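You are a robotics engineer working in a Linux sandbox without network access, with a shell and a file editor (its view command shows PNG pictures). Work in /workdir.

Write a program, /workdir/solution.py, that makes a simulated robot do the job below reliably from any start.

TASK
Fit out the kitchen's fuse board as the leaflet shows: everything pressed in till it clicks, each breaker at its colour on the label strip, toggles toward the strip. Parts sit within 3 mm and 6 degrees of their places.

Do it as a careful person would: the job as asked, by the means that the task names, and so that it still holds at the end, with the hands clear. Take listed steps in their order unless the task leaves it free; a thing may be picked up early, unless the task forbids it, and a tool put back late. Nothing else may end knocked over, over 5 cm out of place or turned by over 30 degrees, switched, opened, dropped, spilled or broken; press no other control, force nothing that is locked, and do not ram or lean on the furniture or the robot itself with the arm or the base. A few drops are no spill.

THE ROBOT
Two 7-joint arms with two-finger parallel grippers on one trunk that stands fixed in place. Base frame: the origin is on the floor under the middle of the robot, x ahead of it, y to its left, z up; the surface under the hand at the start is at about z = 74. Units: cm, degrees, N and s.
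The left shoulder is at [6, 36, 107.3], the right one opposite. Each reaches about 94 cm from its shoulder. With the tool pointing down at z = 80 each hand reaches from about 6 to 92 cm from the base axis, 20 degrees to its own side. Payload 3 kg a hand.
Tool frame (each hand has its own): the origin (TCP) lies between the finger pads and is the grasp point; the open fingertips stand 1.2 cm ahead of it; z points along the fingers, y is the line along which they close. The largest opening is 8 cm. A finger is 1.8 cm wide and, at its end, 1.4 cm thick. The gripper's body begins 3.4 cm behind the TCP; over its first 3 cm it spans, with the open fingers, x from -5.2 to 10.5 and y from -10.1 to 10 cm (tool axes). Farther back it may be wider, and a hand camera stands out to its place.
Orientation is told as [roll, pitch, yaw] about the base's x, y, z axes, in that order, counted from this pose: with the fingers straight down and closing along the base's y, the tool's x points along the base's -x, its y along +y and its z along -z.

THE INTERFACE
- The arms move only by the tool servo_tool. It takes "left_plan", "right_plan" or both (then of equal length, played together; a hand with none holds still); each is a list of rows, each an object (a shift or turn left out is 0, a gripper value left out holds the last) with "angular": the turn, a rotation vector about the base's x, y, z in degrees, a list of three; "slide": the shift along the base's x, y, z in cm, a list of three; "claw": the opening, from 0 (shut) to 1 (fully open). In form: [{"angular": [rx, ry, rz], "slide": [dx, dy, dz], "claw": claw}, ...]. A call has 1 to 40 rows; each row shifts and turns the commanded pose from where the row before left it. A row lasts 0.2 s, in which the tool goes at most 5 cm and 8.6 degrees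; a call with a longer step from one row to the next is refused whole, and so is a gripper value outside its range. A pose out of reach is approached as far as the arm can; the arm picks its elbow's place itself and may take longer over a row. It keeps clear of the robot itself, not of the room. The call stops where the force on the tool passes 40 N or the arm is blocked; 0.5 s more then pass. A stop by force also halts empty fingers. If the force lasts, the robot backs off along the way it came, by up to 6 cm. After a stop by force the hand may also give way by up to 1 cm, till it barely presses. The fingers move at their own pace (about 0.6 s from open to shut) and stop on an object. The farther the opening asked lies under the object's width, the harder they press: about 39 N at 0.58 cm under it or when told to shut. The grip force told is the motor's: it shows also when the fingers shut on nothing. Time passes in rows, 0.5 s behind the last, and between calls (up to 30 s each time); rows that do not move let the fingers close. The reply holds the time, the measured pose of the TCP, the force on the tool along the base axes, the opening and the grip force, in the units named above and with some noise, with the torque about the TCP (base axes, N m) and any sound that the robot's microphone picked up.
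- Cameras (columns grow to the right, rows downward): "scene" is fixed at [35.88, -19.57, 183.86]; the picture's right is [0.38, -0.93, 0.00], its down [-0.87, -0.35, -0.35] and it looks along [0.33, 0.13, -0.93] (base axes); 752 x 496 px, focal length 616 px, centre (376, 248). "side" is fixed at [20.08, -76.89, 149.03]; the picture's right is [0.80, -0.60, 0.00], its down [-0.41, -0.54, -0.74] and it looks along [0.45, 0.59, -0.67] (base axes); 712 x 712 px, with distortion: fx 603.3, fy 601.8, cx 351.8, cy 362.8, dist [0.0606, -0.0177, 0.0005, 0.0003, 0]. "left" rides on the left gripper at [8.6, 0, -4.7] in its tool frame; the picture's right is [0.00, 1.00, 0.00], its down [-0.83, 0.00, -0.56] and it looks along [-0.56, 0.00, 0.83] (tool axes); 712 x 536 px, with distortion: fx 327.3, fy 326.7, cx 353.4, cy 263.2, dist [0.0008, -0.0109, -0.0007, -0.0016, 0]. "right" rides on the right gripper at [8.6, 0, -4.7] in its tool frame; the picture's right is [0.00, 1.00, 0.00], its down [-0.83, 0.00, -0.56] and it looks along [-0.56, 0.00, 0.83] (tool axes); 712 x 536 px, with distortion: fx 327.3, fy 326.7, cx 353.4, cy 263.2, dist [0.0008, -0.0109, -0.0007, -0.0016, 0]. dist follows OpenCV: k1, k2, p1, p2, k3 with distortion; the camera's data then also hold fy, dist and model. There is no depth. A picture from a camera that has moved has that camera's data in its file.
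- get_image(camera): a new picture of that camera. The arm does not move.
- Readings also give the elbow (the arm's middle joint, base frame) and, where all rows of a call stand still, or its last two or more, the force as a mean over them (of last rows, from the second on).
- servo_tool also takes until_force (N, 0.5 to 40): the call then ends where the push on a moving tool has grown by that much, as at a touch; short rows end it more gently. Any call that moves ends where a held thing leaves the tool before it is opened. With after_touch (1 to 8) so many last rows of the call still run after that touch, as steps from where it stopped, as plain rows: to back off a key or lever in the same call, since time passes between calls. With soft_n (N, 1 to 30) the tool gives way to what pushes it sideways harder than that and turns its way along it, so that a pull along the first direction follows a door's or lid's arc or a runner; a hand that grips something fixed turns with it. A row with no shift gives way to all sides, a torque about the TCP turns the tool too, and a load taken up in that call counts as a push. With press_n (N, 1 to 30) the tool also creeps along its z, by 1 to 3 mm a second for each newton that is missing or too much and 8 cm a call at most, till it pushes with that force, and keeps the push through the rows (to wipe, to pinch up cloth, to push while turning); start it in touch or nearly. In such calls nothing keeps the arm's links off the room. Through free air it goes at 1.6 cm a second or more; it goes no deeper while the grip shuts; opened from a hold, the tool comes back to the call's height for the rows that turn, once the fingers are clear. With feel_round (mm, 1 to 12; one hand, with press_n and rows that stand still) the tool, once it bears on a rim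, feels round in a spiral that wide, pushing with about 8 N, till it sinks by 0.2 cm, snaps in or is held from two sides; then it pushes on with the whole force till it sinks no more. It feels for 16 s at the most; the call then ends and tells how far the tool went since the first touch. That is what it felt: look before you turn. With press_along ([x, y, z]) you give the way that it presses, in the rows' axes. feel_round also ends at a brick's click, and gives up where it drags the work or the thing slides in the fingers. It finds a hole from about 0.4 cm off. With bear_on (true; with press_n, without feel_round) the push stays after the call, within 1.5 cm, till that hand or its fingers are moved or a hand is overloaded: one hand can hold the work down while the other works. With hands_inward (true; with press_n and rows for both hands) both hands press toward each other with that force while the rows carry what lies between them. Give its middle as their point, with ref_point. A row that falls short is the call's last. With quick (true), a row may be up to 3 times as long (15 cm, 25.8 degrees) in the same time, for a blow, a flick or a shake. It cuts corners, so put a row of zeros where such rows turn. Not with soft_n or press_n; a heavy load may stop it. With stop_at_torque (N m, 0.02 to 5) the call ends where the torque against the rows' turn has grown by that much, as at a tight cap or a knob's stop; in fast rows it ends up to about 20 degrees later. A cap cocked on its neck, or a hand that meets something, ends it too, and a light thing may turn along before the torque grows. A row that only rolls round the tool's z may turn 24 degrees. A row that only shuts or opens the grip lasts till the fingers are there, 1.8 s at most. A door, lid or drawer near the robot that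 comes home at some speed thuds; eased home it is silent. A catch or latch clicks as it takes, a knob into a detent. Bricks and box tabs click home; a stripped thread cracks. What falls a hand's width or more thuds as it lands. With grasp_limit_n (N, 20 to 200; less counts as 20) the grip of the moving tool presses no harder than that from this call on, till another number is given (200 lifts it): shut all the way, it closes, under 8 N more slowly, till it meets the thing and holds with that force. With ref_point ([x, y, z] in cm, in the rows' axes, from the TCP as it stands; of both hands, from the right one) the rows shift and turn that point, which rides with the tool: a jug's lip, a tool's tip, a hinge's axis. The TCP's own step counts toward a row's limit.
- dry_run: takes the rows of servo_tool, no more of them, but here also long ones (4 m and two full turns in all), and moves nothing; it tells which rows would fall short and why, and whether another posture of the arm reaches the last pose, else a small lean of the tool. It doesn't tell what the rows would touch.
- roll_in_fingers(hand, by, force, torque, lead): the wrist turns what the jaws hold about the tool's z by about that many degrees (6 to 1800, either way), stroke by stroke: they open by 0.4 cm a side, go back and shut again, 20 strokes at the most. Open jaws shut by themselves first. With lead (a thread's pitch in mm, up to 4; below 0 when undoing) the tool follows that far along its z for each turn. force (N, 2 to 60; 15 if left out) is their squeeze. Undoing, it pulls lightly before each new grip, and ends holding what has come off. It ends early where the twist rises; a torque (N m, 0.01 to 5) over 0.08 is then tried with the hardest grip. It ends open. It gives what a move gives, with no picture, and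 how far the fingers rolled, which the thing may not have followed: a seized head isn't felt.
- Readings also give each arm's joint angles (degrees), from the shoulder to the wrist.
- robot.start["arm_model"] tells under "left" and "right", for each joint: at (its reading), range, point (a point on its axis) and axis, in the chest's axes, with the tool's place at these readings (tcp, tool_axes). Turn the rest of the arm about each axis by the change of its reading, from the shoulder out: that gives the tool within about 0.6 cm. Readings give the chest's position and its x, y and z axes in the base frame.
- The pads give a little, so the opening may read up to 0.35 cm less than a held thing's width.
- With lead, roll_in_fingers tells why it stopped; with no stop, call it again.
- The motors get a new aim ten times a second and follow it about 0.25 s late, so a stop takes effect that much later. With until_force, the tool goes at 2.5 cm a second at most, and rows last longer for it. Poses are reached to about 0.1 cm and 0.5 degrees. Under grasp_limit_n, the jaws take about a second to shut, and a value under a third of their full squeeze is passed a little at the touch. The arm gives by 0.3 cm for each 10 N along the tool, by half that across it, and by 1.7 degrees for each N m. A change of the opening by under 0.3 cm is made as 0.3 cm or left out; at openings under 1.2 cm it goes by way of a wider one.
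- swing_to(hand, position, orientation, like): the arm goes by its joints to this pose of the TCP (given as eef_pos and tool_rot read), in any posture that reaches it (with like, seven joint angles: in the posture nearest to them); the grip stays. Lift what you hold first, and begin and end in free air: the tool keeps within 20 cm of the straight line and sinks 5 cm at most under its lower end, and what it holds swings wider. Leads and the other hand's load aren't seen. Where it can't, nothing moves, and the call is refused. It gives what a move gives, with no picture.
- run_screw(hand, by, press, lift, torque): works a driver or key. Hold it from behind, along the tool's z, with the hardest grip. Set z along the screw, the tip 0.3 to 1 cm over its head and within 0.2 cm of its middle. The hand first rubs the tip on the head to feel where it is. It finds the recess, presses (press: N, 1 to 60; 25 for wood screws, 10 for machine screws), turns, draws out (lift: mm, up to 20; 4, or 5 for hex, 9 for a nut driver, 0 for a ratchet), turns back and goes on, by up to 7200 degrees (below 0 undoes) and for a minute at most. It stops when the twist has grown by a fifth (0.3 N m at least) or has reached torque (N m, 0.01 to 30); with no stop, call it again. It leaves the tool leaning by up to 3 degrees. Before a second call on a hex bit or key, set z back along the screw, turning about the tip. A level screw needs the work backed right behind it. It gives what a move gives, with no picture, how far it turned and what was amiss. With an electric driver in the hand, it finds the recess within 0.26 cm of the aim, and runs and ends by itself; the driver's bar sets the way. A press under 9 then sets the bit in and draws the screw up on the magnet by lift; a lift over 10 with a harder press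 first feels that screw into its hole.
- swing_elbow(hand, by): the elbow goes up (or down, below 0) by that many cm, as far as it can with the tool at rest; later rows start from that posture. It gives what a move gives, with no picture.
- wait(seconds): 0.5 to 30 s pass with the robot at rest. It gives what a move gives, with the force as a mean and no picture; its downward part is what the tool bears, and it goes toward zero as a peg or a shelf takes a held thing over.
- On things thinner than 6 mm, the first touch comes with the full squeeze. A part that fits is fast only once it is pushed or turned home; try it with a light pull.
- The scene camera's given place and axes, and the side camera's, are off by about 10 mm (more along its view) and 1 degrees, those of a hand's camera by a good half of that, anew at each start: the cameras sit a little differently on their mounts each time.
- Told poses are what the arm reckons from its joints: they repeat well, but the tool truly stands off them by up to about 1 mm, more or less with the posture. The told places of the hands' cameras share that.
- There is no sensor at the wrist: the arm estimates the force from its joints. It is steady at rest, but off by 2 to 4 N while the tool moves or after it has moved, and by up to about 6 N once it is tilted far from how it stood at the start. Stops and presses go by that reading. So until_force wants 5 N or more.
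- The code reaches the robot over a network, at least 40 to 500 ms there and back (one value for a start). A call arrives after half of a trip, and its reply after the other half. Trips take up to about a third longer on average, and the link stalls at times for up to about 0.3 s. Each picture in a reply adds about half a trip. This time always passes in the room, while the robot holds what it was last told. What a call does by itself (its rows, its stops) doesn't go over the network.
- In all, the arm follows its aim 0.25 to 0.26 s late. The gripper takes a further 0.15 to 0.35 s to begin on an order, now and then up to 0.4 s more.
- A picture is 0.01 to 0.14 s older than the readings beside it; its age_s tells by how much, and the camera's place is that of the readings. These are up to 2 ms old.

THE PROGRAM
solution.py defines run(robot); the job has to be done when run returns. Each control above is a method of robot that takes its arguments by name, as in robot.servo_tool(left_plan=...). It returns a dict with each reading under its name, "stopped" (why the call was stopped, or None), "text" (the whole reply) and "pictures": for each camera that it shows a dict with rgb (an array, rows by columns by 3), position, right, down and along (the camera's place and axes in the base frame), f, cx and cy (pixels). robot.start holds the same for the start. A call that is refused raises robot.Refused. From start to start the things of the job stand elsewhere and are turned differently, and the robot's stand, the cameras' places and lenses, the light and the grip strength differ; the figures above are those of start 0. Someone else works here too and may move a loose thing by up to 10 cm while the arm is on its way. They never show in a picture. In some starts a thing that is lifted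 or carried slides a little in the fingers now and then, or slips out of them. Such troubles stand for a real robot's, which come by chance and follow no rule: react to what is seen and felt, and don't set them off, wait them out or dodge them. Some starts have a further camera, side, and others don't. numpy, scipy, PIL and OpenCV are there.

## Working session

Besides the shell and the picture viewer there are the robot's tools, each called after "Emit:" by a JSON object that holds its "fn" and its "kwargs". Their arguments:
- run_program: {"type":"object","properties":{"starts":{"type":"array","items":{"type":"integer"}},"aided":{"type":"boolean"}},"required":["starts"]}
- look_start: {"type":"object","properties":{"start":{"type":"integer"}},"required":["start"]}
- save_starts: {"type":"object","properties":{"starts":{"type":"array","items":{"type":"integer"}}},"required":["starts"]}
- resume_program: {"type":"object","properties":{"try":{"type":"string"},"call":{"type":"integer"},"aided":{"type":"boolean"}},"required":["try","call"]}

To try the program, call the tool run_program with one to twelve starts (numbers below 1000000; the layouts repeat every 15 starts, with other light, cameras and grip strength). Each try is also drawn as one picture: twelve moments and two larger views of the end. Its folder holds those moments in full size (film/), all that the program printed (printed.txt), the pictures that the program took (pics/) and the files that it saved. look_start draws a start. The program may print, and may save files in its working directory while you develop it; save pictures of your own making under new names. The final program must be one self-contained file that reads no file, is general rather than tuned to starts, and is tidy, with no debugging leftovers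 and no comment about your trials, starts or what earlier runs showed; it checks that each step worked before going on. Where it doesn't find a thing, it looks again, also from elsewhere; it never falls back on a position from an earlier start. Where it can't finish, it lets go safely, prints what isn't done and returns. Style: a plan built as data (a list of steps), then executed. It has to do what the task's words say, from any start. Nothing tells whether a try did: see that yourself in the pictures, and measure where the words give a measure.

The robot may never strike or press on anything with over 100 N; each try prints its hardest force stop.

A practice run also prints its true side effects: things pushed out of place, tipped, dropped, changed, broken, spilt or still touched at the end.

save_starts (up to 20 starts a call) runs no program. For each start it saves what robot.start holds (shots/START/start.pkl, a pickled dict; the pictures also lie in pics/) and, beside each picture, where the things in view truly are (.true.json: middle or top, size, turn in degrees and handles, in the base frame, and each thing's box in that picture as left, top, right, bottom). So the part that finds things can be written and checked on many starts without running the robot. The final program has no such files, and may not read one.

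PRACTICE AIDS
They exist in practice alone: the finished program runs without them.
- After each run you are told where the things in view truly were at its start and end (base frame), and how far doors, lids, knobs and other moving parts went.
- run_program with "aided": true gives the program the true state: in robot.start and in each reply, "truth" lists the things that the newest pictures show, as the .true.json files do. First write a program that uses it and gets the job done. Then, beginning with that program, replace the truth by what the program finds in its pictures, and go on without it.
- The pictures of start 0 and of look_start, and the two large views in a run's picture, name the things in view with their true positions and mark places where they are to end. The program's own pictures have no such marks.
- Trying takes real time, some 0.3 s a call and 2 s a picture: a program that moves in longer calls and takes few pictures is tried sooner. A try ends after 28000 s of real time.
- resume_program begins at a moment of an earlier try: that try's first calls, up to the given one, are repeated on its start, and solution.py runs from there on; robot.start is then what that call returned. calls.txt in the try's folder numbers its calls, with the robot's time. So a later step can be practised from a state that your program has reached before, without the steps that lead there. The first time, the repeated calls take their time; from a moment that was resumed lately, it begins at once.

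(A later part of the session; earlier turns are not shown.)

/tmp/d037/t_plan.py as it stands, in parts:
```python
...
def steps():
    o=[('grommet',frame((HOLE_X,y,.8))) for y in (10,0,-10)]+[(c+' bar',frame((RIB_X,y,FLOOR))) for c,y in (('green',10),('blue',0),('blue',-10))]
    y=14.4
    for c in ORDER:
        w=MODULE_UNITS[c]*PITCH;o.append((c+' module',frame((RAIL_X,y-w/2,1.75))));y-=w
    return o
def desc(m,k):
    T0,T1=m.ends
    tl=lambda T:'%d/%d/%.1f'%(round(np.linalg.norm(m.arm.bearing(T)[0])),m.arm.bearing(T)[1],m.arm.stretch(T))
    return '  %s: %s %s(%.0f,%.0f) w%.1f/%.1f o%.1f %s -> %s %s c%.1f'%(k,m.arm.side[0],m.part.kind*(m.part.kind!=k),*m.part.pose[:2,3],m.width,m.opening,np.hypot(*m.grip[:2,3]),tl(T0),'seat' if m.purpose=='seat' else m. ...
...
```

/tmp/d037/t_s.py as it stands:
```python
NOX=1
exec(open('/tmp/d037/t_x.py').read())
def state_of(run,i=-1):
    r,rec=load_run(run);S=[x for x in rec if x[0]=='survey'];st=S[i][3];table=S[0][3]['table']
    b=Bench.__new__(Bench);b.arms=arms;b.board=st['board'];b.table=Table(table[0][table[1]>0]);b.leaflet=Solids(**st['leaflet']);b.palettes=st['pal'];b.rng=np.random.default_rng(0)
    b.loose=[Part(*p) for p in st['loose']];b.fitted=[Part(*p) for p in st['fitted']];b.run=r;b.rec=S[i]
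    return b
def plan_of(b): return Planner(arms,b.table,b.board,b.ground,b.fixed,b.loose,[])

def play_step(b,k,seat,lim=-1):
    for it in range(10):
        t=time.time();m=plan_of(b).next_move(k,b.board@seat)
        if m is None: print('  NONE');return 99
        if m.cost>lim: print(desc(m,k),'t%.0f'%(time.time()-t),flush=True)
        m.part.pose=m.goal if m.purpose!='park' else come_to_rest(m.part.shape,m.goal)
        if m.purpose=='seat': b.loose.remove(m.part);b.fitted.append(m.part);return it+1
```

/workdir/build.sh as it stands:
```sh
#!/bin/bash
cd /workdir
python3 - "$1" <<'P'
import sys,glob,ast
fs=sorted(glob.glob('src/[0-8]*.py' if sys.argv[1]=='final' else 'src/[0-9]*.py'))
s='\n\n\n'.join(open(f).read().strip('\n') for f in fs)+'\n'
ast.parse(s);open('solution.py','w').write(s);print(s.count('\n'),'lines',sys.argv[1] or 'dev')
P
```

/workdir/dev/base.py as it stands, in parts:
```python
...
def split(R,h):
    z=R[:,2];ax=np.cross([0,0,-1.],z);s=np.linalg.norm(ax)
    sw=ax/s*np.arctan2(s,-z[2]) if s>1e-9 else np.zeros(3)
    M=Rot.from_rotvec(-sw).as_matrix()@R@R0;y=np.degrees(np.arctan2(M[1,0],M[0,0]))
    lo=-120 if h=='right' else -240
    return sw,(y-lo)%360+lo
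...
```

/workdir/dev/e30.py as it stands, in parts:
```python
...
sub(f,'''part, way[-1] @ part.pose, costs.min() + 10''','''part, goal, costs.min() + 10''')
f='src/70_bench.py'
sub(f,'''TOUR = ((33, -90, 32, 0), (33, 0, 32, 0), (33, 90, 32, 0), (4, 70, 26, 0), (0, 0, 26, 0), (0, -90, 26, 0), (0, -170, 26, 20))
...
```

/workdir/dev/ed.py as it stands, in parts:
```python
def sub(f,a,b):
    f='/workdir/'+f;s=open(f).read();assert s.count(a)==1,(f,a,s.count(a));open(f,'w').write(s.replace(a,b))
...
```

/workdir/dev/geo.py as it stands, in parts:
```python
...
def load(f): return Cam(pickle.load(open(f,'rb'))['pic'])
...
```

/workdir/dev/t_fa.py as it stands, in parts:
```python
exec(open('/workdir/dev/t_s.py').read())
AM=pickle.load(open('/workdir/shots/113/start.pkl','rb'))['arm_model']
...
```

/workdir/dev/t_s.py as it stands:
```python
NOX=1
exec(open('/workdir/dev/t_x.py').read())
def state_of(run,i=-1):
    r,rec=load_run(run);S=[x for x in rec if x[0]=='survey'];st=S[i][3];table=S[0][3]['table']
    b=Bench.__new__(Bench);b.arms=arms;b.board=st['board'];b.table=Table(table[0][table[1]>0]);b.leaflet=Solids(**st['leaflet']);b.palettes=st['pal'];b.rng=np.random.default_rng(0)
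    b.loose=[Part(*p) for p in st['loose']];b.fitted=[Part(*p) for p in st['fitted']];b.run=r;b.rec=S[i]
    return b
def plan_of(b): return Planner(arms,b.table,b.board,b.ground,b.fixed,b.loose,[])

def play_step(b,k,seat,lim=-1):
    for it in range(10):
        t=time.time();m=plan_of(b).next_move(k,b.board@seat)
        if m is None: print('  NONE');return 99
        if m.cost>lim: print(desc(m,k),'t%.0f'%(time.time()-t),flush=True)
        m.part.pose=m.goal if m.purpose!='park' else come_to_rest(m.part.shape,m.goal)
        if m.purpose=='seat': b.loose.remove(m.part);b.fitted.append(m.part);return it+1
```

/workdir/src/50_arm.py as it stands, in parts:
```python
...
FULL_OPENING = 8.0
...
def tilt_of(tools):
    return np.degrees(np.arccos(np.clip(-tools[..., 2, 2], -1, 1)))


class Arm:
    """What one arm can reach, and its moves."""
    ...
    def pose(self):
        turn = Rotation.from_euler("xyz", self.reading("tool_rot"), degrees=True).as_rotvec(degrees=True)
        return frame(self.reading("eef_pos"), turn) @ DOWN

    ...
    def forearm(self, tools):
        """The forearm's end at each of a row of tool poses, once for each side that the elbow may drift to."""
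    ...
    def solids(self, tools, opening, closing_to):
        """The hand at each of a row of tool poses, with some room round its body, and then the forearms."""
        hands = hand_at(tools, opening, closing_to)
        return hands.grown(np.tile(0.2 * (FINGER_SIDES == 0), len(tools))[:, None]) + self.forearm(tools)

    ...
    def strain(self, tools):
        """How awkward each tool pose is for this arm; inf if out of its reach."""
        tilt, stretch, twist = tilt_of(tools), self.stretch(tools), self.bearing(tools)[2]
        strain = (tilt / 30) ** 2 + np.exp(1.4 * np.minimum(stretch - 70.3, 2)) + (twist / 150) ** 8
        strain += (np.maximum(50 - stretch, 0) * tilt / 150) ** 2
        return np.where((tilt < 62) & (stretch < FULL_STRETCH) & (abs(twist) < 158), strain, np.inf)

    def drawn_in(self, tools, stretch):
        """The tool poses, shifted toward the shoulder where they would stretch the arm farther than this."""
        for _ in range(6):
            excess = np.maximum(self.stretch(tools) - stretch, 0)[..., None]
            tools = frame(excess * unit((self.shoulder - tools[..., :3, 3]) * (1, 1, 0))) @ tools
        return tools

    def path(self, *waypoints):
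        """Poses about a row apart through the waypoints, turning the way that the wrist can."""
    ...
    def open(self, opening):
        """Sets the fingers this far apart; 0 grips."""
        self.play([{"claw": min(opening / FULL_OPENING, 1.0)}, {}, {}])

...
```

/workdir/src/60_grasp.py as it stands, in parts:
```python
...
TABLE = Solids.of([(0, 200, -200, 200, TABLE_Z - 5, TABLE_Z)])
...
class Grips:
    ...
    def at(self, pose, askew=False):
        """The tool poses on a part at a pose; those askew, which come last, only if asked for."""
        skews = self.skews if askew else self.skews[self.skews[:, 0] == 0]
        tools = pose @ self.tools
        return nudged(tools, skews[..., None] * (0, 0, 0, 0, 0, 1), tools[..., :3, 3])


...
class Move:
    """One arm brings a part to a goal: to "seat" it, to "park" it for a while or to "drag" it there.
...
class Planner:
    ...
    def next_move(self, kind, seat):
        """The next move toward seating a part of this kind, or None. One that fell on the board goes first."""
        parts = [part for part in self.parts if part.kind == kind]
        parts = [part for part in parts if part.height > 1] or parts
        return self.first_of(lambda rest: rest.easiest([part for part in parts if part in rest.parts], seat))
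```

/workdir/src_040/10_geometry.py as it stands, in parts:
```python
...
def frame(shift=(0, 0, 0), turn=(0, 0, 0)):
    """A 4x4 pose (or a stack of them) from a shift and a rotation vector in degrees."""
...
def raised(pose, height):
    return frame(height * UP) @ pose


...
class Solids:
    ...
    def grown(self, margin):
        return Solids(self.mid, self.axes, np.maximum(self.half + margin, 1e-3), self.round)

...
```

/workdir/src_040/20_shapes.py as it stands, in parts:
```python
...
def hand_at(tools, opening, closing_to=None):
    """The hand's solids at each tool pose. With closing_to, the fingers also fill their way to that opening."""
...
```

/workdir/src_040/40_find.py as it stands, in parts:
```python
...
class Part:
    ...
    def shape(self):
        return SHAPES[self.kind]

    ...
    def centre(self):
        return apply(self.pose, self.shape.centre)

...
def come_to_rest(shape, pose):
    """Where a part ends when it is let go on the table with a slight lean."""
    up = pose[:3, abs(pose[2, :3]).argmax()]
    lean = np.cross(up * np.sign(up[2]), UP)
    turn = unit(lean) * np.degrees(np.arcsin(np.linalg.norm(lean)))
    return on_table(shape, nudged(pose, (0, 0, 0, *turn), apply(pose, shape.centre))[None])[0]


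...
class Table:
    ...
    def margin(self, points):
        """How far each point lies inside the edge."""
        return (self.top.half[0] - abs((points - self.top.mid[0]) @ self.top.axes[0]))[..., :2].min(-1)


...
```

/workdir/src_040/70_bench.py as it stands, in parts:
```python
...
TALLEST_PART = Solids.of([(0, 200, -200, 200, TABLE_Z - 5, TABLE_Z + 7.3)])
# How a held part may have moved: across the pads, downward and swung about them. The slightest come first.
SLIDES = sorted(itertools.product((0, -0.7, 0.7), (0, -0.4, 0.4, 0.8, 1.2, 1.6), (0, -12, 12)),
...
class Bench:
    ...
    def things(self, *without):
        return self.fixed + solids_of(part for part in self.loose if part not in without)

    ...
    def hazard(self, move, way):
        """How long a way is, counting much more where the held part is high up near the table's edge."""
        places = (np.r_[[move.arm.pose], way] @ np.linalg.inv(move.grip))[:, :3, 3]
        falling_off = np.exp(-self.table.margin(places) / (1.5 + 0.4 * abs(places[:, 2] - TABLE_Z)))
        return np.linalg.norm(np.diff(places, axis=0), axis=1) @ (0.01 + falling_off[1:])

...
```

```bash
cd /workdir; cat > dev/t_carry2.py <<'E'
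exec(open('/workdir/dev/t_s.py').read())
import copy
out=[]
for run in sys.argv[2:]:
    b=state_of(run,0)
    for k,seat in steps():
        for it in range(10):
            m=plan_of(b).next_move(k,b.board@seat)
            if m is None: print('NONE',k);break
            if m.purpose in('seat','park'):
                out.append((run,[(p.kind,p.pose.copy()) for p in b.loose],[(p.kind,p.pose.copy()) for p in b.fitted],b.loose.index(m.part),arms.index(m.arm),m.goal,m.approach,m.grip,m.width))
            m.part.pose=m.goal if m.purpose!='park' or Part(m.part.kind,m.goal).level else come_to_rest(m.part.shape,m.goal)
            if m.purpose=='seat': b.loose.remove(m.part);b.fitted.append(m.part);break
pickle.dump(out,open(sys.argv[1],'wb'))
E
export OMP_NUM_THREADS=1; L=($(cat /tmp/L)); python3 dev/t_carry2.py /tmp/mv1.pk ${L[@]:0:8} & python3 dev/t_carry2.py /tmp/mv2.pk ${L[@]:8}; wait
```

```text
(no output)
```

```bash
cd /workdir; cat > dev/t_carry3.py <<'E'
exec(open('/workdir/dev/t_s.py').read())
Arm.pose=property(lambda s:s.at);Arm.raise_elbow=lambda s:None
MV=pickle.load(open('/tmp/mv1.pk','rb'))+pickle.load(open('/tmp/mv2.pk','rb'));BS={}
def cases():
    for run,lo,fi,i,a,goal,ap,grip,w in MV:
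        b=BS.get(run) or BS.setdefault(run,state_of(run,0));b.loose=[Part(*p) for p in lo];b.fitted=[Part(*p) for p in fi]
        m=Move('seat',arms[a],b.loose[i],goal,0,ap,grip,w+1.6,w);m.arm.at=m.part.pose@ap
        if b.table.margin(m.part.centre)<13: yield run,b,m
def way_over(self, move, path,G=.6,C=1):
    obstacles, lifts = self.things(move.part) + TABLE, np.arange(0, 28, 0.7)
    tools = raised(path[:, None], lifts[:, None]).reshape(-1, 4, 4)
    moving = (hand_at(tools, FULL_OPENING, 0), move.arm.forearm(tools),
              move.part.shape.solids.grown(G).at(tools @ np.linalg.inv(move.grip)))
    gaps = np.concatenate([solids.gaps(obstacles, 1).reshape(len(path), len(lifts), -1) for solids in moving], 2)
    blocked = gaps.min(2) < C
    if blocked[:, -1].any():
        return None
    heights = ndimage.maximum_filter1d(path[:, 2, 3] + (blocked * (lifts + 0.7)).max(1), 3)
    heights = np.minimum(np.maximum.accumulate(heights), np.maximum.accumulate(heights[::-1])[::-1])
    return raised(path, (heights - path[:, 2, 3])[:, None])
def risk(b,m,w):
    P=(np.r_[[m.arm.pose],w]@np.linalg.inv(m.grip))[:,:3,3];L=np.linalg.norm(np.diff(P,axis=0),axis=1);return b.hazard(m,w)-.01*L.sum()
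def paths0(arm,ends):
    straight = arm.path(*ends)
    bends = straight[len(straight) * np.array([1, 2, 4, 5]) // 6]
    bends[:, 0, 3] = max(end[0, 3] for end in ends)
    bends = arm.drawn_in(bends, 70)
    return [straight] + [arm.path(ends[0], bend, ends[1]) for bend in bends[np.isfinite(arm.strain(bends))]]
def paths1(arm,ends):
    bends=arm.drawn_in(frame([(x,y,0) for x in (6,11) for y in (-6,-3,0,3,6)])@ends[0],70)
    return [arm.path(ends[0], bend, ends[1]) for bend in bends[np.isfinite(arm.strain(bends))]]
if __name__=='__main__':
  R=[]
  for n,(run,b,m) in enumerate(cases()):
    if n%2!=int(sys.argv[1]): continue
    ends=(m.arm.pose,raised(m.goal@m.grip,3));r=[]
    for G in (.6,.2,-.3):
        best=lambda ps:min([risk(b,m,w) for w in (way_over(b,m,p,G) for p in ps) if w is not None],default=99)
        a=best(paths0(m.arm,ends));r+=[a,min(a,best(paths1(m.arm,ends)))]
    R.append(r)
    if r[0]>2.5: print(run,m.part.kind,m.part.centre[:2].round(),np.round(r,1),flush=True)
  print(len(R),np.sum(R,0)/15)
E
export OMP_NUM_THREADS=1; python3 dev/t_carry3.py 0 > /tmp/o0 & python3 dev/t_carry3.py 1 > /tmp/o1; wait; cat /tmp/o0 /tmp/o1
```

```text
034_start107 blue module [60. 18.] [2.9 2.7 2.7 2.5 2.1 1.9]
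034_start108 purple module [ 60. -53.] [3.1 1.8 2.7 1.6 1.6 1.4]
034_start1204 purple module [ 59. -53.] [3.2 2.3 2.6 2.  1.8 1.7]
034_start1204 green module [ 59. -31.] [2.6 2.6 2.2 2.2 1.9 1.8]
037_start111 purple module [ 64. -46.] [2.6 2.2 1.9 1.7 1.7 1.3]
037_start111 orange module [61.  1.] [3.6 2.8 3.3 2.3 2.5 2. ]
028_start98 purple module [62. 16.] [2.7 2.7 2.4 2.4 2.  1.9]
037_start116 purple module [ 63. -53.] [3.3 1.5 2.9 1.2 1.7 1. ]
029_start102 blue module [63. 20.] [3.  2.5 2.1 2.  1.6 1.4]
029_start103 blue module [64. 28.] [2.7 1.3 1.7 1.1 1.2 1. ]
029_start104 purple module [62. 15.] [3.3 3.3 3.  3.  1.8 1.8]
63 [5.995 4.818 4.84  3.949 3.813 3.23 ]
034_start106 blue module [64. 18.] [2.9 2.7 2.5 2.5 2.4 2.3]
034_start107 grommet [ 60. -58.] [2.8 1.3 2.3 1.1 2.1 1. ]
034_start107 purple module [ 64. -49.] [2.6 1.1 2.2 0.9 2.2 0.8]
034_start108 blue module [63. 21.] [3.2 3.1 2.8 2.8 1.8 1.7]
034_start1204 blue module [61. 18.] [4.8 3.9 3.9 3.4 3.  2.5]
034_start110 blue module [61. 17.] [3.7 2.8 3.2 2.7 2.5 2.1]
037_start111 blue module [59. 20.] [5.9 4.7 5.2 3.9 2.9 2.9]
028_start98 blue module [64. 20.] [3.1 2.8 2.7 2.4 1.8 1.8]
028_start98 black module [60.  2.] [4.5 3.1 3.6 2.5 3.1 2.2]
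037_start116 blue module [59. 21.] [5.9 4.7 4.6 4.2 3.4 3.4]
037_start116 purple module [60. 15.] [3.5 3.5 2.9 2.9 2.  2. ]
029_start103 purple module [ 60. -39.] [4.8 2.5 4.1 2.2 3.5 1.9]
63 [6.405 5.204 5.294 4.358 4.263 3.519]
```

```bash
cd /workdir; python3 - <<'E'
import sys;sys.path.insert(0,'dev')
from ed import *
sub('src/70_bench.py','''        bends = arm.drawn_in(bends, 70)
''','''        bends = arm.drawn_in(np.r_[bends, frame(WAYS_INWARD) @ ends[0]], 70)
''')
sub('src/70_bench.py','''# How a held part may have moved''','''WAYS_INWARD = list(itertools.product((6, 11), (-6, -3, 0, 3, 6), [0]))  # out from between a part's neighbours
# How a held part may have moved''')
E
export OMP_NUM_THREADS=1; ./build.sh; python3 dev/t_carry.py -v 029_start104 | cut -c1-200; awk 'length>120' src/[0-8]*.py
```

```text
2013 lines dev
  grommet: r (77,-60) w3.0/4.6 o0.0 20/58/66.4 -> seat 20/0/68.8 c2.2 risk 0.9>0.4 z 77/3 78/9 79/9 79/9 80/9 81/5 82/5 82/5 83/5
  grommet: r (73,-54) w3.0/4.6 o0.0 5/41/60.3 -> seat 5/0/69.8 c2.1 risk 0.9>0.5 z 73/8 77/8 79/9 80/9 81/9 82/6 83/6
  grommet: l (77,29) w3.0/4.6 o0.0 5/-101/64.1 -> park[71. -8.] up0 5/-29/68.9 c7.7 risk 1.2>0.3 z 77/2 81/4 82/7 80/7 78/8 76/8 74/6 71/6
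  grommet: r (71,-8) w3.0/4.6 o0.0 5/45/61.4 -> seat 5/0/68.0 c1.0 risk 0.1>0.1 z 71/4 75/4 78/4 82/5
  green bar: r (91,-41) w7.0/8.0 o0.1 30/163/69.7 -> park[ 77. -63.] up0 30/120/62.2 c10.0 risk 0.3>0.1 z 91/2 88/3 84/4 80/4 77/3
  green bar: r (77,-63) w7.0/8.0 o0.0 5/-59/66.8 -> seat 5/0/68.5 c0.3 risk 0.9>0.3 z 77/2 77/9 77/9 78/9 78/9 78/9 78/5 78/5 78/5
  blue bar: l (81,18) w7.0/8.0 o0.0 5/-187/70.6 -> park[71. -8.] up0 5/-29/69.0 c10.1 risk 0.6>0.2 z 81/2 80/7 80/7 79/7 79/8 78/9 78/9 77/9 77/8 77/6 76/6 73/6
  blue bar: r (71,-8) w7.0/8.0 o0.0 0/150/63.0 -> seat 0/0/66.9 c1.0 risk 0.1>0.0 z 71/5 75/6 78/6 78/6 78/5 78/5 78/5 78/5 78/5 78/5 78/5 78/5 79/5
  blue bar: l (84,5) w1.4/3.8 o1.1 30/-58/70.6 -> park[71. -8.] up0 30/0/64.9 c17.8 risk 0.2>0.2 z 84/6 81/7 79/7 76/7 74/7 71/6
  blue bar: r (71,-8) w1.4/3.0 o0.0 5/180/61.5 -> seat 5/90/65.3 c2.4 risk 0.1>0.1 z 71/6 75/6 78/6 78/6 78/6 78/6 78/6 78/6 79/5
  red module: l (72,7) w4.5/6.1 o0.3 5/-84/63.4 -> seat 5/-89/67.6 c0.1 risk 0.1>0.1 z 72/2 72/6 71/6
  black module: r (60,2) w4.5/6.1 o0.3 0/97/57.6 -> seat 0/90/62.5 c0.0 risk 5.1>2.3 z 60/6 65/6 71/11 71/11 71/11
  purple module: r (59,-48) w4.5/6.1 o0.3 0/85/46.2 -> seat 0/90/61.5 c0.9 risk 9.1>2.0 z 59/2 65/6 70/9 70/9 71/9 71/9 71/11
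  blue module: r (62,8) w4.5/6.1 o0.3 0/72/62.4 -> seat 0/90/60.9 c0.9 risk 4.8>0.9 z 62/2 67/2 73/6 72/11 72/11 71/11
  orange module: r (76,-46) w4.5/6.1 o0.3 0/100/62.2 -> seat 0/90/60.3 c0.9 risk 1.3>0.7 z 76/9 76/9 76/9 76/9 76/9 74/11
  green module: r (60,-39) w4.5/6.1 o0.3 0/119/45.5 -> seat 0/90/59.8 c0.9 risk 6.9>1.2 z 60/2 66/2 67/6 69/6 70/6 71/11
  white module: r (76,-50) w4.5/6.1 o0.3 0/92/62.8 -> seat 0/90/59.3 c0.9 risk 1.3>0.6 z 76/2 76/9 76/9 76/9 76/9 74/11
  black module: r (77,-39) w4.5/6.1 o0.3 0/84/62.2 -> seat 0/90/58.6 c0.0 risk 0.7>0.3 z 77/6 77/6 77/6 73/10
  purple module: r (65,-53) w4.5/6.1 o0.3 0/81/52.7 -> seat 0/90/58.1 c0.9 risk 4.0>0.5 z 65/2 70/2 76/2 75/2 74/6 73/6 71/11
  purple module: r (62,15) w4.5/6.1 o0.3 0/99/67.1 -> seat 0/90/57.8 c0.9 risk 6.9>3.3 z 62/7 66/9 70/9 71/11 71/11 71/11 71/11
  orange module: r (72,13) w4.5/6.1 o0.3 10/82/70.9 -> seat 10/90/57.1 c4.2 risk 2.1>1.0 z 72/2 74/2 76/8 75/11 74/11 73/11 72/11
  green module: l (74,20) w4.5/6.1 o0.3 0/-78/61.2 -> park[68.  9.] up0 0/-119/59.2 c7.7 risk 0.0>0.0 z 74/2 72/2 70/2 68/3
  green module: r (68,9) w4.5/6.1 o0.3 0/60/67.8 -> seat 0/90/57.3 c1.0 risk 3.1>1.2 z 68/2 72/6 75/10 75/11 74/11 73/11 72/11
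  white module: l (66,26) w4.5/6.1 o0.3 0/-101/52.1 -> park[68.  9.] up0 0/-119/59.2 c7.9 risk 0.1>0.1 z 66/2 68/2 68/2 68/3
  white module: r (68,9) w4.5/6.1 o0.3 0/60/67.8 -> seat 0/90/57.1 c1.0 risk 3.2>1.3 z 68/2 72/6 75/10 75/11 74/11 73/11 72/11 72/11
029_start104 moves 25 risk 54.0>17.6 length 940>932 t52 carry1.7 g(71,-8) b(77,-63) b(71,-8) b(71,-8) m(68,9) m(68,9)
```

```bash
cd /workdir; cat > dev/t_dr.py <<'E'
exec(open('/workdir/dev/t_s.py').read())
for run in sys.argv[1:]:
    b=state_of(run,0);print(run,int(run.split('start')[1])%15)
    for k,seat in steps()[:6]:
        for it in range(10):
            m=plan_of(b).next_move(k,b.board@seat)
            if m is None: print('NONE',k);break
            if m.cost>20 or m.part.kind!=k or tilt_of(m.ends[0])>29: print(desc(m,k),flush=True)
            m.part.pose=m.goal if m.purpose!='park' or Part(m.part.kind,m.goal).level else come_to_rest(m.part.shape,m.goal)
            if m.purpose=='seat': b.loose.remove(m.part);b.fitted.append(m.part);break
E
export OMP_NUM_THREADS=1; L=($(cat /tmp/L)); python3 dev/t_dr.py ${L[@]:0:8} > /tmp/o0 & python3 dev/t_dr.py ${L[@]:8} > /tmp/o1; wait; cat /tmp/o0 /tmp/o1; grep -l "drag\[" runs/0[23]*/log.txt | wc -l;  grep -h -A12 "drag\[" runs/0[23]*/log.txt | grep -E "MOVE|INSPECT|  !" | cut -c1-200 | head -60
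```

```text
029_start105 0
  green bar: r (94,-38) w7.0/8.0 o0.9 35/171/71.3 -> park[ 71. -11.] up0 35/180/53.4 c17.6
  blue bar: l (88,12) w7.0/8.0 o0.1 30/-168/70.7 -> park[ 71. -11.] up0 30/-164/67.3 c19.0
034_start106 1
034_start107 2
  green bar: r (91,-40) w1.4/4.7 o2.6 30/35/69.8 -> park[ 71. -17.] up0 30/0/50.5 c18.9
  blue bar: l (94,22) w1.4/4.7 o2.6 35/-203/70.8 -> park[ 71. -11.] up0 35/-180/63.3 c21.9
  blue bar: l orange module(74,14) w4.5/6.1 o0.3 0/-53/63.3 -> park[74. 28.] up0 0/-60/60.1 c0.6
034_start108 3
  blue bar: l (89,12) w7.0/8.0 o0.1 30/-187/70.5 -> park[ 71. -11.] up0 30/-179/65.9 c13.3
034_start1204 4
  grommet: r (92,-57) w3.0/4.6 o0.1 35/172/71.6 -> park[ 72. -26.] up0 35/75/64.2 c17.4
  blue bar: l (82,9) w1.4/6.0 o0.0 5/-211/71.3 -> park[72. -8.] up0 5/-179/69.2 c24.7
034_start110 5
  grommet: r (93,-48) w3.0/4.6 o0.5 35/182/71.0 -> park[ 71. -26.] up0 35/74/64.5 c14.0
  blue bar: l orange module(79,14) w4.5/6.1 o0.3 0/-80/67.7 -> park[81. 28.] up0 0/-60/67.5 c1.1
  blue bar: l (91,11) w1.4/6.0 o1.3 35/-204/71.3 -> park[ 71. -20.] up0 35/-240/68.3 c28.0
037_start111 6
  grommet: r (93,-47) w3.0/4.6 o0.5 35/177/70.4 -> park[ 72. -26.] up0 35/75/64.5 c12.5
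  green bar: r black module(79,-40) w4.5/6.1 o0.3 0/109/64.6 -> park[ 76. -64.] up0 0/0/66.8 c0.6
  blue bar: l (91,18) w7.0/8.0 o0.1 35/-189/70.4 -> park[ 71. -11.] up0 35/-179/65.1 c12.0
037_start112 7
028_start98 8
  grommet: r (94,-43) w3.0/4.6 o0.1 35/176/71.2 -> park[ 72. -26.] up0 35/74/64.2 c14.2
  blue bar: l red module(75,3) w4.5/6.1 o0.3 0/-85/68.0 -> park[78. 24.] up0 0/-90/64.1 c0.5
  blue bar: l (82,7) w1.4/6.0 o0.0 10/-212/70.5 -> park[72. -8.] up0 10/-180/68.0 c21.1
037_start114 9
  grommet: l green module(73,18) w4.5/6.1 o0.3 0/-74/61.3 -> park[81. 27.] up0 0/-119/67.4 c0.3
  grommet: l red module(73,5) w4.5/6.1 o0.3 0/-112/65.2 -> park[80. 21.] up0 0/-119/66.9 c0.9
  green bar: r (93,-44) w7.0/8.0 o0.9 35/177/70.2 -> park[ 71. -23.] up0 35/-29/69.6 c12.8
  blue bar: l (86,6) w1.4/6.0 o0.0 25/-18/70.4 -> park[ 71. -11.] up0 25/-89/68.2 c21.2
  blue bar: l (92,21) w1.4/6.0 o0.1 35/-209/71.6 -> park[ 71. -17.] up0 35/-239/67.6 c30.0
037_start115 10
  grommet: r black module(73,-41) w4.5/6.1 o0.3 0/100/59.1 -> park[ 68. -66.] up0 0/0/60.1 c0.7
  blue bar: l purple module(61,12) w4.5/6.1 o0.3 0/-108/51.7 -> park[77. 27.] up0 0/-60/63.3 c0.4
037_start116 11
  blue bar: l red module(79,6) w4.5/6.1 o0.3 10/-75/68.5 -> park[81. 30.] up0 10/-29/63.6 c0.8
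029_start102 12
  blue bar: l (90,17) w7.0/8.0 o0.1 30/-189/70.4 -> park[ 71. -11.] up0 30/-179/65.8 c11.3
029_start103 13
029_start104 14
  green bar: r (94,-37) w0.0/0.0 o1.3 30/180/71.0 -> drag[ 91. -41.] up0 30/180/68.8 c63.4
  green bar: r (91,-41) w7.0/8.0 o0.1 30/163/69.7 -> park[ 77. -63.] up0 30/120/62.2 c10.0
  blue bar: l (84,5) w1.4/3.8 o1.1 30/-58/70.6 -> park[71. -8.] up0 30/0/64.9 c17.8
8
MOVE c718 for black module label 8 of the strip: right black module [60.59  1.5  76.45] w0.0/0.0 tilt15 head105 st55.8 -> drag[58.2   6.78] up78 tilt15 head105 st55.2 cost 63.2 t3.3
MOVE c386 for green bar left rib: right green bar [ 77.49 -24.53  76.49] w0.0/0.0 tilt0 head60 st64.2 -> drag[ 78.44 -21.85] up79 tilt0 head60 st66.2 cost 60.7 t6.5
  !reach: the green bar is not where it was seen
MOVE c180 for grommet right hole: right grommet [ 82.52 -30.24  76.37] w0.0/0.0 tilt0 head45 st68.4 -> drag[ 80.75 -28.47] up0 tilt0 head45 st66.8 cost 45.1 t7.7
MOVE c317 for grommet left hole: right grommet [74.87 -2.67 77.03] w0.0/0.0 tilt15 head60 st64.4 -> drag[79.78 -1.85] up90 tilt15 head60 st68.9 cost 56.8 t3.7
MOVE c281 for green bar left rib: right green bar [ 97.2  -34.28  75.25] w0.0/0.0 tilt45 head195 st71.5 -> drag[ 92.2  -34.28] up0 tilt45 head195 st66.7 cost 86.7 t4.8
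MOVE c223 for grommet right hole: right grommet [74.38 -4.68 76.74] w0.0/0.0 tilt0 head90 st66.6 -> drag[75.9  -9.55] up163 tilt0 head90 st65.9 cost 46.8 t67.7
MOVE c243 for grommet right hole: right grommet [75.63 -6.56 77.03] w0.0/0.0 tilt15 head-0 st62.9 -> drag[78.28 -5.98] up90 tilt15 head-0 st65.3 cost 66.6 t9.1
MOVE c390 for blue bar right rib: left blue bar [81.75  7.86 74.69] w0.0/0.0 tilt15 head-195 st68.7 -> drag[80.77  6.91] up90 tilt15 head-195 st68.3 cost 66.4 t63.5
MOVE c410 for blue bar right rib: left blue bar [80.79  5.78 74.69] w0.0/0.0 tilt15 head-210 st69.2 -> drag[76.73  4.5 ] up90 tilt15 head-210 st66.2 cost 64.1 t62.5
MOVE c553 for orange module label 5 of the strip: right orange module [ 81.62 -28.79  78.31] w0.0/0.0 tilt15 head30 st59.7 -> drag[ 77.56 -25.43] up103 tilt15 head30 st59.2 cost 59.5 t5.3
```

```bash
cd /workdir; ./build.sh; rm -rf src_042; cp -r src src_042
```

```text
2013 lines dev
```

Emit:
{"fn": "run_program", "kwargs": {"starts": [1214,1220,1223,1224,1217,1221], "aided": true}}

```text
start 1214: the program ran to its end; ended at 1482 s after 778 calls; force stops 0; side effects: none; picture: runs/042_start1214/film.png
truly, at the start (base frame, cm): cable grommet middle [77.6, 29.3, 74.8], turned -119.0 degrees; cable grommet middle [72.6, -54.3, 74.8], turned -91.0 degrees; cable grommet middle [77.4, -60.2, 74.8], turned -69.0 degrees; green earth bar middle [93.6, -36.8, 75.2], turned -106.0 degrees; blue neutral bar middle [84.5, 5.3, 75.2], turned -74.0 degrees; blue neutral bar middle [80.8, 18.3, 75.2], turned -97.0 degrees; red main switch middle [72.4, 6.8, 77.6], turned -84.0 degrees; black trip switch middle [60.0, 2.2, 77.6], turned -82.0 degrees; purple breaker middle [59.2, -47.7, 77.6], turned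 -95.0 degrees; blue breaker middle [61.7, 8.2, 77.6], turned -107.0 degrees; orange breaker middle [75.8, -45.8, 77.6], turned -80.0 degrees; green breaker middle [73.6, 19.9, 77.6], turned -78.0 degrees; white blank middle [65.8, 26.2, 77.3], turned -102.0 degrees; black trip switch middle [76.6, -38.6, 77.6], turned -95.0 degrees; purple breaker middle [61.7, 15.4, 77.6], turned -81.0 degrees; purple breaker middle [64.6, -53.2, 77.6], turned -99.0 degrees
truly, at the end (base frame, cm): cable grommet middle [83.2, -27.0, 75.7], turned -92.0 degrees; cable grommet middle [83.2, -17.0, 75.7], turned -133.0 degrees; cable grommet middle [83.2, -7.0, 75.7], turned -174.0 degrees; green earth bar middle [78.6, -7.0, 76.8], turned -90.0 degrees; blue neutral bar middle [78.6, -27.0, 76.8], turned -90.0 degrees; blue neutral bar middle [78.6, -17.0, 76.8], turned -90.0 degrees; red main switch middle [71.5, -4.4, 79.4], turned -90.0 degrees; black trip switch middle [71.5, -8.0, 79.4], turned -90.0 degrees; purple breaker middle [71.5, -23.3, 79.4], turned -90.0 degrees; blue breaker middle [71.5, -12.5, 79.4], turned -90.0 degrees; orange breaker middle [71.5, -14.3, 79.4], turned -90.0 degrees; green breaker middle [71.5, -28.7, 79.4], turned -90.0 degrees; white blank middle [71.5, -30.5, 79.1], turned -90.0 degrees; black trip switch middle [71.5, -20.6, 79.4], turned -90.0 degrees; purple breaker middle [71.5, -25.1, 79.4], turned -90.0 degrees; purple breaker middle [71.5, -10.7, 79.4], turned -90.0 degrees
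left hole: the part left the fingers; looking again.
left hole: the part left the fingers; looking again.
label 13 of the strip: the part left the fingers; looking again.
All parts clicked home.
real 1367 s, 778 calls, 454 MB

start 1220: the program ran to its end; ended at 2410 s after 1035 calls; force stops 0; side effects: none; picture: runs/042_start1220/film.png
truly, at the start (base frame, cm): cable grommet middle [74.5, 25.5, 74.8], turned -90.0 degrees; cable grommet middle [65.1, -58.3, 74.8], turned -86.0 degrees; cable grommet middle [93.1, -47.9, 74.8], turned -96.0 degrees; green earth bar middle [89.1, -33.1, 75.2], turned -77.0 degrees; blue neutral bar middle [91.0, 11.3, 75.2], turned -70.0 degrees; blue neutral bar middle [83.9, 21.3, 75.2], turned -69.0 degrees; red main switch middle [77.3, 4.8, 77.6], turned -83.0 degrees; black trip switch middle [63.1, 4.2, 77.6], turned -65.0 degrees; purple breaker middle [61.6, -47.6, 77.6], turned -80.0 degrees; blue breaker middle [61.1, 17.0, 77.6], turned -86.0 degrees; orange breaker middle [74.0, -44.7, 77.6], turned -94.0 degrees; green breaker middle [72.1, 21.4, 77.6], turned -89.0 degrees; white blank middle [73.6, 31.2, 77.3], turned -117.0 degrees; black trip switch middle [73.2, -39.0, 77.6], turned -110.0 degrees; purple breaker middle [64.7, 12.0, 77.6], turned -107.0 degrees; purple breaker middle [62.8, -52.8, 77.6], turned -74.0 degrees
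truly, at the end (base frame, cm): cable grommet middle [83.2, -17.0, 75.7], turned -136.0 degrees; cable grommet middle [83.2, -7.0, 75.7], turned -139.0 degrees; cable grommet middle [83.2, -27.0, 75.7], turned 118.0 degrees; green earth bar middle [78.6, -7.0, 76.8], turned -90.0 degrees; blue neutral bar middle [78.6, -27.0, 76.8], turned -90.0 degrees; blue neutral bar middle [78.6, -17.0, 76.8], turned -90.0 degrees; red main switch middle [71.5, -4.4, 79.4], turned -90.0 degrees; black trip switch middle [71.5, -8.0, 79.4], turned -90.0 degrees; purple breaker middle [71.5, -10.7, 79.4], turned -90.0 degrees; blue breaker middle [71.5, -12.5, 79.4], turned -90.0 degrees; orange breaker middle [71.5, -14.3, 79.4], turned -90.0 degrees; green breaker middle [71.5, -28.7, 79.4], turned -90.0 degrees; white blank middle [71.5, -30.5, 79.1], turned -90.0 degrees; black trip switch middle [71.5, -20.6, 79.4], turned -90.0 degrees; purple breaker middle [71.5, -25.1, 79.4], turned -90.0 degrees; purple breaker middle [71.5, -23.3, 79.4], turned -90.0 degrees
right rib: the part left the fingers; looking again.
label 1 of the strip: the part left the fingers; looking again.
label 2 of the strip: the part left the fingers; looking again.
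label 7 of the strip: the part left the fingers; looking again.
label 12 of the strip: the part left the fingers; looking again.
label 12 of the strip: the part left the fingers; looking again.
All parts clicked home.
real 2103 s, 1035 calls, 459 MB

start 1223: the program ran to its end; ended at 2011 s after 959 calls; force stops 1, the hardest at 40 N; side effects: none; picture: runs/042_start1223/film.png
truly, at the start (base frame, cm): cable grommet middle [72.7, 29.7, 74.8], turned -82.0 degrees; cable grommet middle [60.3, -59.3, 74.8], turned -51.0 degrees; cable grommet middle [93.6, -43.2, 74.8], turned -85.0 degrees; green earth bar middle [86.3, -46.9, 75.2], turned -73.0 degrees; blue neutral bar middle [82.0, 6.7, 75.2], turned -77.0 degrees; blue neutral bar middle [83.4, 23.6, 75.2], turned -115.0 degrees; red main switch middle [74.8, 3.1, 77.6], turned -86.0 degrees; black trip switch middle [60.2, 1.7, 77.6], turned -101.0 degrees; purple breaker middle [62.6, -49.7, 77.6], turned -89.0 degrees; blue breaker middle [63.8, 19.8, 77.6], turned -94.0 degrees; orange breaker middle [76.5, -48.5, 77.6], turned -72.0 degrees; green breaker middle [69.8, 8.3, 77.6], turned -98.0 degrees; white blank middle [65.4, 26.6, 77.3], turned -70.0 degrees; black trip switch middle [73.6, -41.4, 77.6], turned -101.0 degrees; purple breaker middle [61.7, 15.7, 77.6], turned -98.0 degrees; purple breaker middle [72.0, -60.0, 77.6], turned -62.0 degrees
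truly, at the end (base frame, cm): cable grommet middle [83.2, -17.0, 75.7], turned -60.0 degrees; cable grommet middle [83.2, -7.0, 75.7], turned -105.0 degrees; cable grommet middle [83.2, -27.0, 75.7], turned 130.0 degrees; green earth bar middle [78.6, -7.0, 76.8], turned -90.0 degrees; blue neutral bar middle [78.6, -27.0, 76.8], turned -90.0 degrees; blue neutral bar middle [78.6, -17.0, 76.8], turned -90.0 degrees; red main switch middle [71.5, -4.4, 79.4], turned -90.0 degrees; black trip switch middle [71.5, -20.6, 79.4], turned -90.0 degrees; purple breaker middle [71.5, -10.7, 79.4], turned -90.0 degrees; blue breaker middle [71.5, -12.5, 79.4], turned -90.0 degrees; orange breaker middle [71.5, -14.3, 79.4], turned -90.0 degrees; green breaker middle [71.5, -28.7, 79.4], turned -90.0 degrees; white blank middle [71.5, -30.5, 79.1], turned -90.0 degrees; black trip switch middle [71.5, -8.0, 79.4], turned -90.0 degrees; purple breaker middle [71.5, -23.3, 79.4], turned -90.0 degrees; purple breaker middle [71.5, -25.1, 79.4], turned -90.0 degrees
label 1 of the strip: the part left the fingers; looking again.
label 2 of the strip: the part left the fingers; looking again.
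label 2 of the strip: the part left the fingers; looking again.
label 6 of the strip: the part left the fingers; looking again.
All parts clicked home.
real 1973 s, 959 calls, 546 MB

start 1224: the program ran to its end; ended at 1628 s after 759 calls; force stops 0; side effects: none; picture: runs/042_start1224/film.png
truly, at the start (base frame, cm): cable grommet middle [70.4, 12.0, 74.8], turned -87.0 degrees; cable grommet middle [68.3, -59.8, 74.8], turned -73.0 degrees; cable grommet middle [81.5, -55.5, 74.8], turned -62.0 degrees; green earth bar middle [93.1, -43.8, 75.2], turned -93.0 degrees; blue neutral bar middle [85.9, 5.6, 75.2], turned -64.0 degrees; blue neutral bar middle [92.5, 20.5, 75.2], turned -74.0 degrees; red main switch middle [72.6, 4.4, 77.6], turned -112.0 degrees; black trip switch middle [61.7, 2.1, 77.6], turned -90.0 degrees; purple breaker middle [61.0, -46.0, 77.6], turned -91.0 degrees; blue breaker middle [62.9, 19.3, 77.6], turned -117.0 degrees; orange breaker middle [61.4, -35.3, 77.6], turned -117.0 degrees; green breaker middle [73.2, 17.8, 77.6], turned -74.0 degrees; white blank middle [62.8, 29.0, 77.3], turned -63.0 degrees; black trip switch middle [78.0, -42.0, 77.6], turned -101.0 degrees; purple breaker middle [59.0, 11.9, 77.6], turned -85.0 degrees; purple breaker middle [62.3, -54.1, 77.6], turned -71.0 degrees
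truly, at the end (base frame, cm): cable grommet middle [83.2, -27.0, 75.7], turned -156.0 degrees; cable grommet middle [83.2, -7.0, 75.7], turned -156.0 degrees; cable grommet middle [83.2, -17.0, 75.7], turned -4.0 degrees; green earth bar middle [78.6, -7.0, 76.8], turned -90.0 degrees; blue neutral bar middle [78.6, -17.0, 76.8], turned -90.0 degrees; blue neutral bar middle [78.6, -27.0, 76.8], turned -90.0 degrees; red main switch middle [71.5, -4.4, 79.4], turned -90.0 degrees; black trip switch middle [71.5, -20.6, 79.4], turned -90.0 degrees; purple breaker middle [71.5, -23.3, 79.4], turned -90.0 degrees; blue breaker middle [71.5, -12.5, 79.4], turned -90.0 degrees; orange breaker middle [71.5, -14.3, 79.4], turned -90.0 degrees; green breaker middle [71.5, -28.7, 79.4], turned -90.0 degrees; white blank middle [71.5, -30.5, 79.1], turned -90.0 degrees; black trip switch middle [71.5, -8.0, 79.4], turned -90.0 degrees; purple breaker middle [71.5, -10.7, 79.4], turned -90.0 degrees; purple breaker middle [71.5, -25.1, 79.4], turned -90.0 degrees
label 10 of the strip: the part left the fingers; looking again.
label 12 of the strip: the part left the fingers; looking again.
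All parts clicked home.
real 1582 s, 759 calls, 506 MB

start 1217: the program ran to its end; ended at 2093 s after 1000 calls; force stops 1, the hardest at 40 N; side effects: none; picture: runs/042_start1217/film.png
truly, at the start (base frame, cm): cable grommet middle [80.3, 27.6, 74.8], turned -96.0 degrees; cable grommet middle [60.3, -57.8, 74.8], turned -119.0 degrees; cable grommet middle [84.0, -40.5, 74.8], turned -52.0 degrees; green earth bar middle [90.7, -39.8, 75.2], turned -114.0 degrees; blue neutral bar middle [81.6, 14.1, 75.2], turned -94.0 degrees; blue neutral bar middle [93.7, 22.2, 75.2], turned -54.0 degrees; red main switch middle [73.6, 4.6, 77.6], turned -87.0 degrees; black trip switch middle [60.8, 6.5, 77.6], turned -77.0 degrees; purple breaker middle [64.4, -49.3, 77.6], turned -91.0 degrees; blue breaker middle [60.3, 18.2, 77.6], turned -91.0 degrees; orange breaker middle [71.1, -45.3, 77.6], turned -95.0 degrees; green breaker middle [79.0, 21.4, 77.6], turned -92.0 degrees; white blank middle [63.8, 25.4, 77.3], turned -92.0 degrees; black trip switch middle [73.4, -38.2, 77.6], turned -86.0 degrees; purple breaker middle [62.6, 12.2, 77.6], turned -81.0 degrees; purple breaker middle [60.2, -52.8, 77.6], turned -90.0 degrees
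truly, at the end (base frame, cm): cable grommet middle [83.2, -27.0, 75.7], turned -116.0 degrees; cable grommet middle [83.2, -7.0, 75.7], turned -9.0 degrees; cable grommet middle [83.2, -17.0, 75.7], turned 12.0 degrees; green earth bar middle [78.6, -7.0, 76.8], turned 90.0 degrees; blue neutral bar middle [78.6, -27.0, 76.8], turned -90.0 degrees; blue neutral bar middle [78.6, -17.0, 76.8], turned -90.0 degrees; red main switch middle [71.5, -4.4, 79.4], turned -90.0 degrees; black trip switch middle [71.5, -8.0, 79.4], turned -90.0 degrees; purple breaker middle [71.5, -23.3, 79.4], turned -90.0 degrees; blue breaker middle [71.5, -12.5, 79.4], turned -90.0 degrees; orange breaker middle [71.5, -14.3, 79.4], turned -90.0 degrees; green breaker middle [71.5, -28.7, 79.4], turned -90.0 degrees; white blank middle [71.5, -30.5, 79.1], turned -90.0 degrees; black trip switch middle [71.5, -20.6, 79.4], turned -90.0 degrees; purple breaker middle [71.5, -25.1, 79.4], turned -90.0 degrees; purple breaker middle [71.5, -10.7, 79.4], turned -90.0 degrees
left hole: the part left the fingers; looking again.
left rib: the part left the fingers; looking again.
label 6 of the strip: the part left the fingers; looking again.
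label 12 of the strip: the part left the fingers; looking again.
All parts clicked home.
real 1917 s, 1000 calls, 456 MB

start 1221: the program ran to its end; ended at 1121 s after 587 calls; force stops 0; side effects: none; picture: runs/042_start1221/film.png
truly, at the start (base frame, cm): cable grommet middle [86.2, 26.2, 74.8], turned -91.0 degrees; cable grommet middle [60.0, -62.7, 74.8], turned -118.0 degrees; cable grommet middle [92.5, -46.9, 74.8], turned -94.0 degrees; green earth bar middle [87.2, -42.2, 75.2], turned -99.0 degrees; blue neutral bar middle [78.0, 11.8, 75.2], turned -114.0 degrees; blue neutral bar middle [91.0, 17.8, 75.2], turned -100.0 degrees; red main switch middle [78.6, 2.6, 77.6], turned -98.0 degrees; black trip switch middle [60.2, 6.2, 77.6], turned -92.0 degrees; purple breaker middle [64.2, -46.4, 77.6], turned -94.0 degrees; blue breaker middle [59.3, 20.1, 77.6], turned -89.0 degrees; orange breaker middle [74.4, -47.1, 77.6], turned -106.0 degrees; green breaker middle [77.1, 18.9, 77.6], turned -82.0 degrees; white blank middle [64.8, 26.2, 77.3], turned -98.0 degrees; black trip switch middle [78.7, -40.3, 77.6], turned -70.0 degrees; purple breaker middle [59.1, 15.4, 77.6], turned -97.0 degrees; purple breaker middle [64.1, -55.3, 77.6], turned -90.0 degrees
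truly, at the end (base frame, cm): cable grommet middle [83.2, -17.0, 75.7], turned -146.0 degrees; cable grommet middle [83.2, -7.0, 75.7], turned 115.0 degrees; cable grommet middle [83.2, -27.0, 75.7], turned 123.0 degrees; green earth bar middle [78.6, -7.0, 76.8], turned -90.0 degrees; blue neutral bar middle [78.6, -17.0, 76.8], turned -90.0 degrees; blue neutral bar middle [78.6, -27.0, 76.8], turned -90.0 degrees; red main switch middle [71.5, -4.4, 79.4], turned -90.0 degrees; black trip switch middle [71.5, -8.0, 79.4], turned -90.0 degrees; purple breaker middle [71.5, -10.7, 79.4], turned -90.0 degrees; blue breaker middle [71.5, -12.5, 79.4], turned -90.0 degrees; orange breaker middle [71.5, -14.3, 79.4], turned -90.0 degrees; green breaker middle [71.5, -28.7, 79.4], turned -90.0 degrees; white blank middle [71.5, -30.5, 79.1], turned -90.0 degrees; black trip switch middle [71.5, -20.6, 79.4], turned -90.0 degrees; purple breaker middle [71.5, -23.3, 79.4], turned -90.0 degrees; purple breaker middle [71.5, -25.1, 79.4], turned -90.0 degrees
All parts clicked home.
real 1086 s, 587 calls, 448 MB
```

```bash
cd /workdir; cp dev/final_040.py solution.py; for r in runs/042_start*; do echo == $r; grep -E "^  !|leant|FEEL|click False" $r/log.txt | cut -c1-170 | head -30; grep -n "force" $r/log.txt | grep -v "until" | cut -c1-260 | head -5; done; uptime
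```

```text
== runs/042_start1214
  !press_home: the part left the fingers
  !press_home: the part left the fingers
  !press_home: the part left the fingers
== runs/042_start1217
  !press_home: the part left the fingers
  !set_down: the part left the fingers
  !press_home: the part left the fingers
  !press_home: the part left the fingers
221:    c255 r n13 press=8  [83.79, -33.55, 81.27] [-1.2, -14.4, 74.8] F [1.9, 2.1, -1.8] op 0.0 0.0 t 562.6 ['stops so far: 1, the hardest at 40 N', 'stopped in row 8 (right hand): the force on the tool passed its limit at 40 N (the reading']
== runs/042_start1220
  FEEL grommet touch [0.04 0.09 0.73]/[-0.1  0.2 -0. ] end [-0.09  0.07  0.24]/[ 0.4 -0.1 -0.1]
  FEEL grommet touch [0.   0.11 0.64]/[ 0.   0.3 -0.3] end [-0.06  0.08  0.25]/[ 0.2 -0.6 -0.4]
  !set_down: the part left the fingers
  !press_home: the part left the fingers
  !press_home: the part left the fingers
  !press_home: the part left the fingers
  !press_home: the part left the fingers
  !set_down: the part left the fingers
== runs/042_start1221
  FEEL grommet touch [0.07 0.05 0.55]/[ 0.1 -0.3 -0.2] end [-0.02  0.02  0.13]/[ 0.6 -1.2 -0.1]
== runs/042_start1223
  FEEL grommet touch [0.05 0.03 0.58]/[ 0.2 -0.  -0. ] end [-0.01  0.04  0.14]/[ 0.3 -0.8  0.8]
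  !press_home: the part left the fingers
  !press_home: the part left the fingers
  !press_home: the part left the fingers
  !press_home: the part left the fingers
549:    c580 r n10 press=30  [71.49, -14.56, 81.83] [0.0, -0.8, 90.5] F [-2.1, 1.5, -1.4] op 4.47 40.0 t 1224.2 ['heard: snap', 'stops so far: 1, the hardest at 40 N', 'stopped in row 5 (right hand): the force on the tool passed its limit at 40 N (the reading'
== runs/042_start1224
  FEEL grommet touch [0.01 0.03 0.54]/[-0.3 -0.  -0. ] end [-0.03  0.    0.09]/[ 0.1 -0.3 -0.2]
  !press_home: the part left the fingers
  !set_down: the part left the fingers
 14:43:34 up  7:58,  0 users,  load average: 0.01, 0.33, 0.78
```

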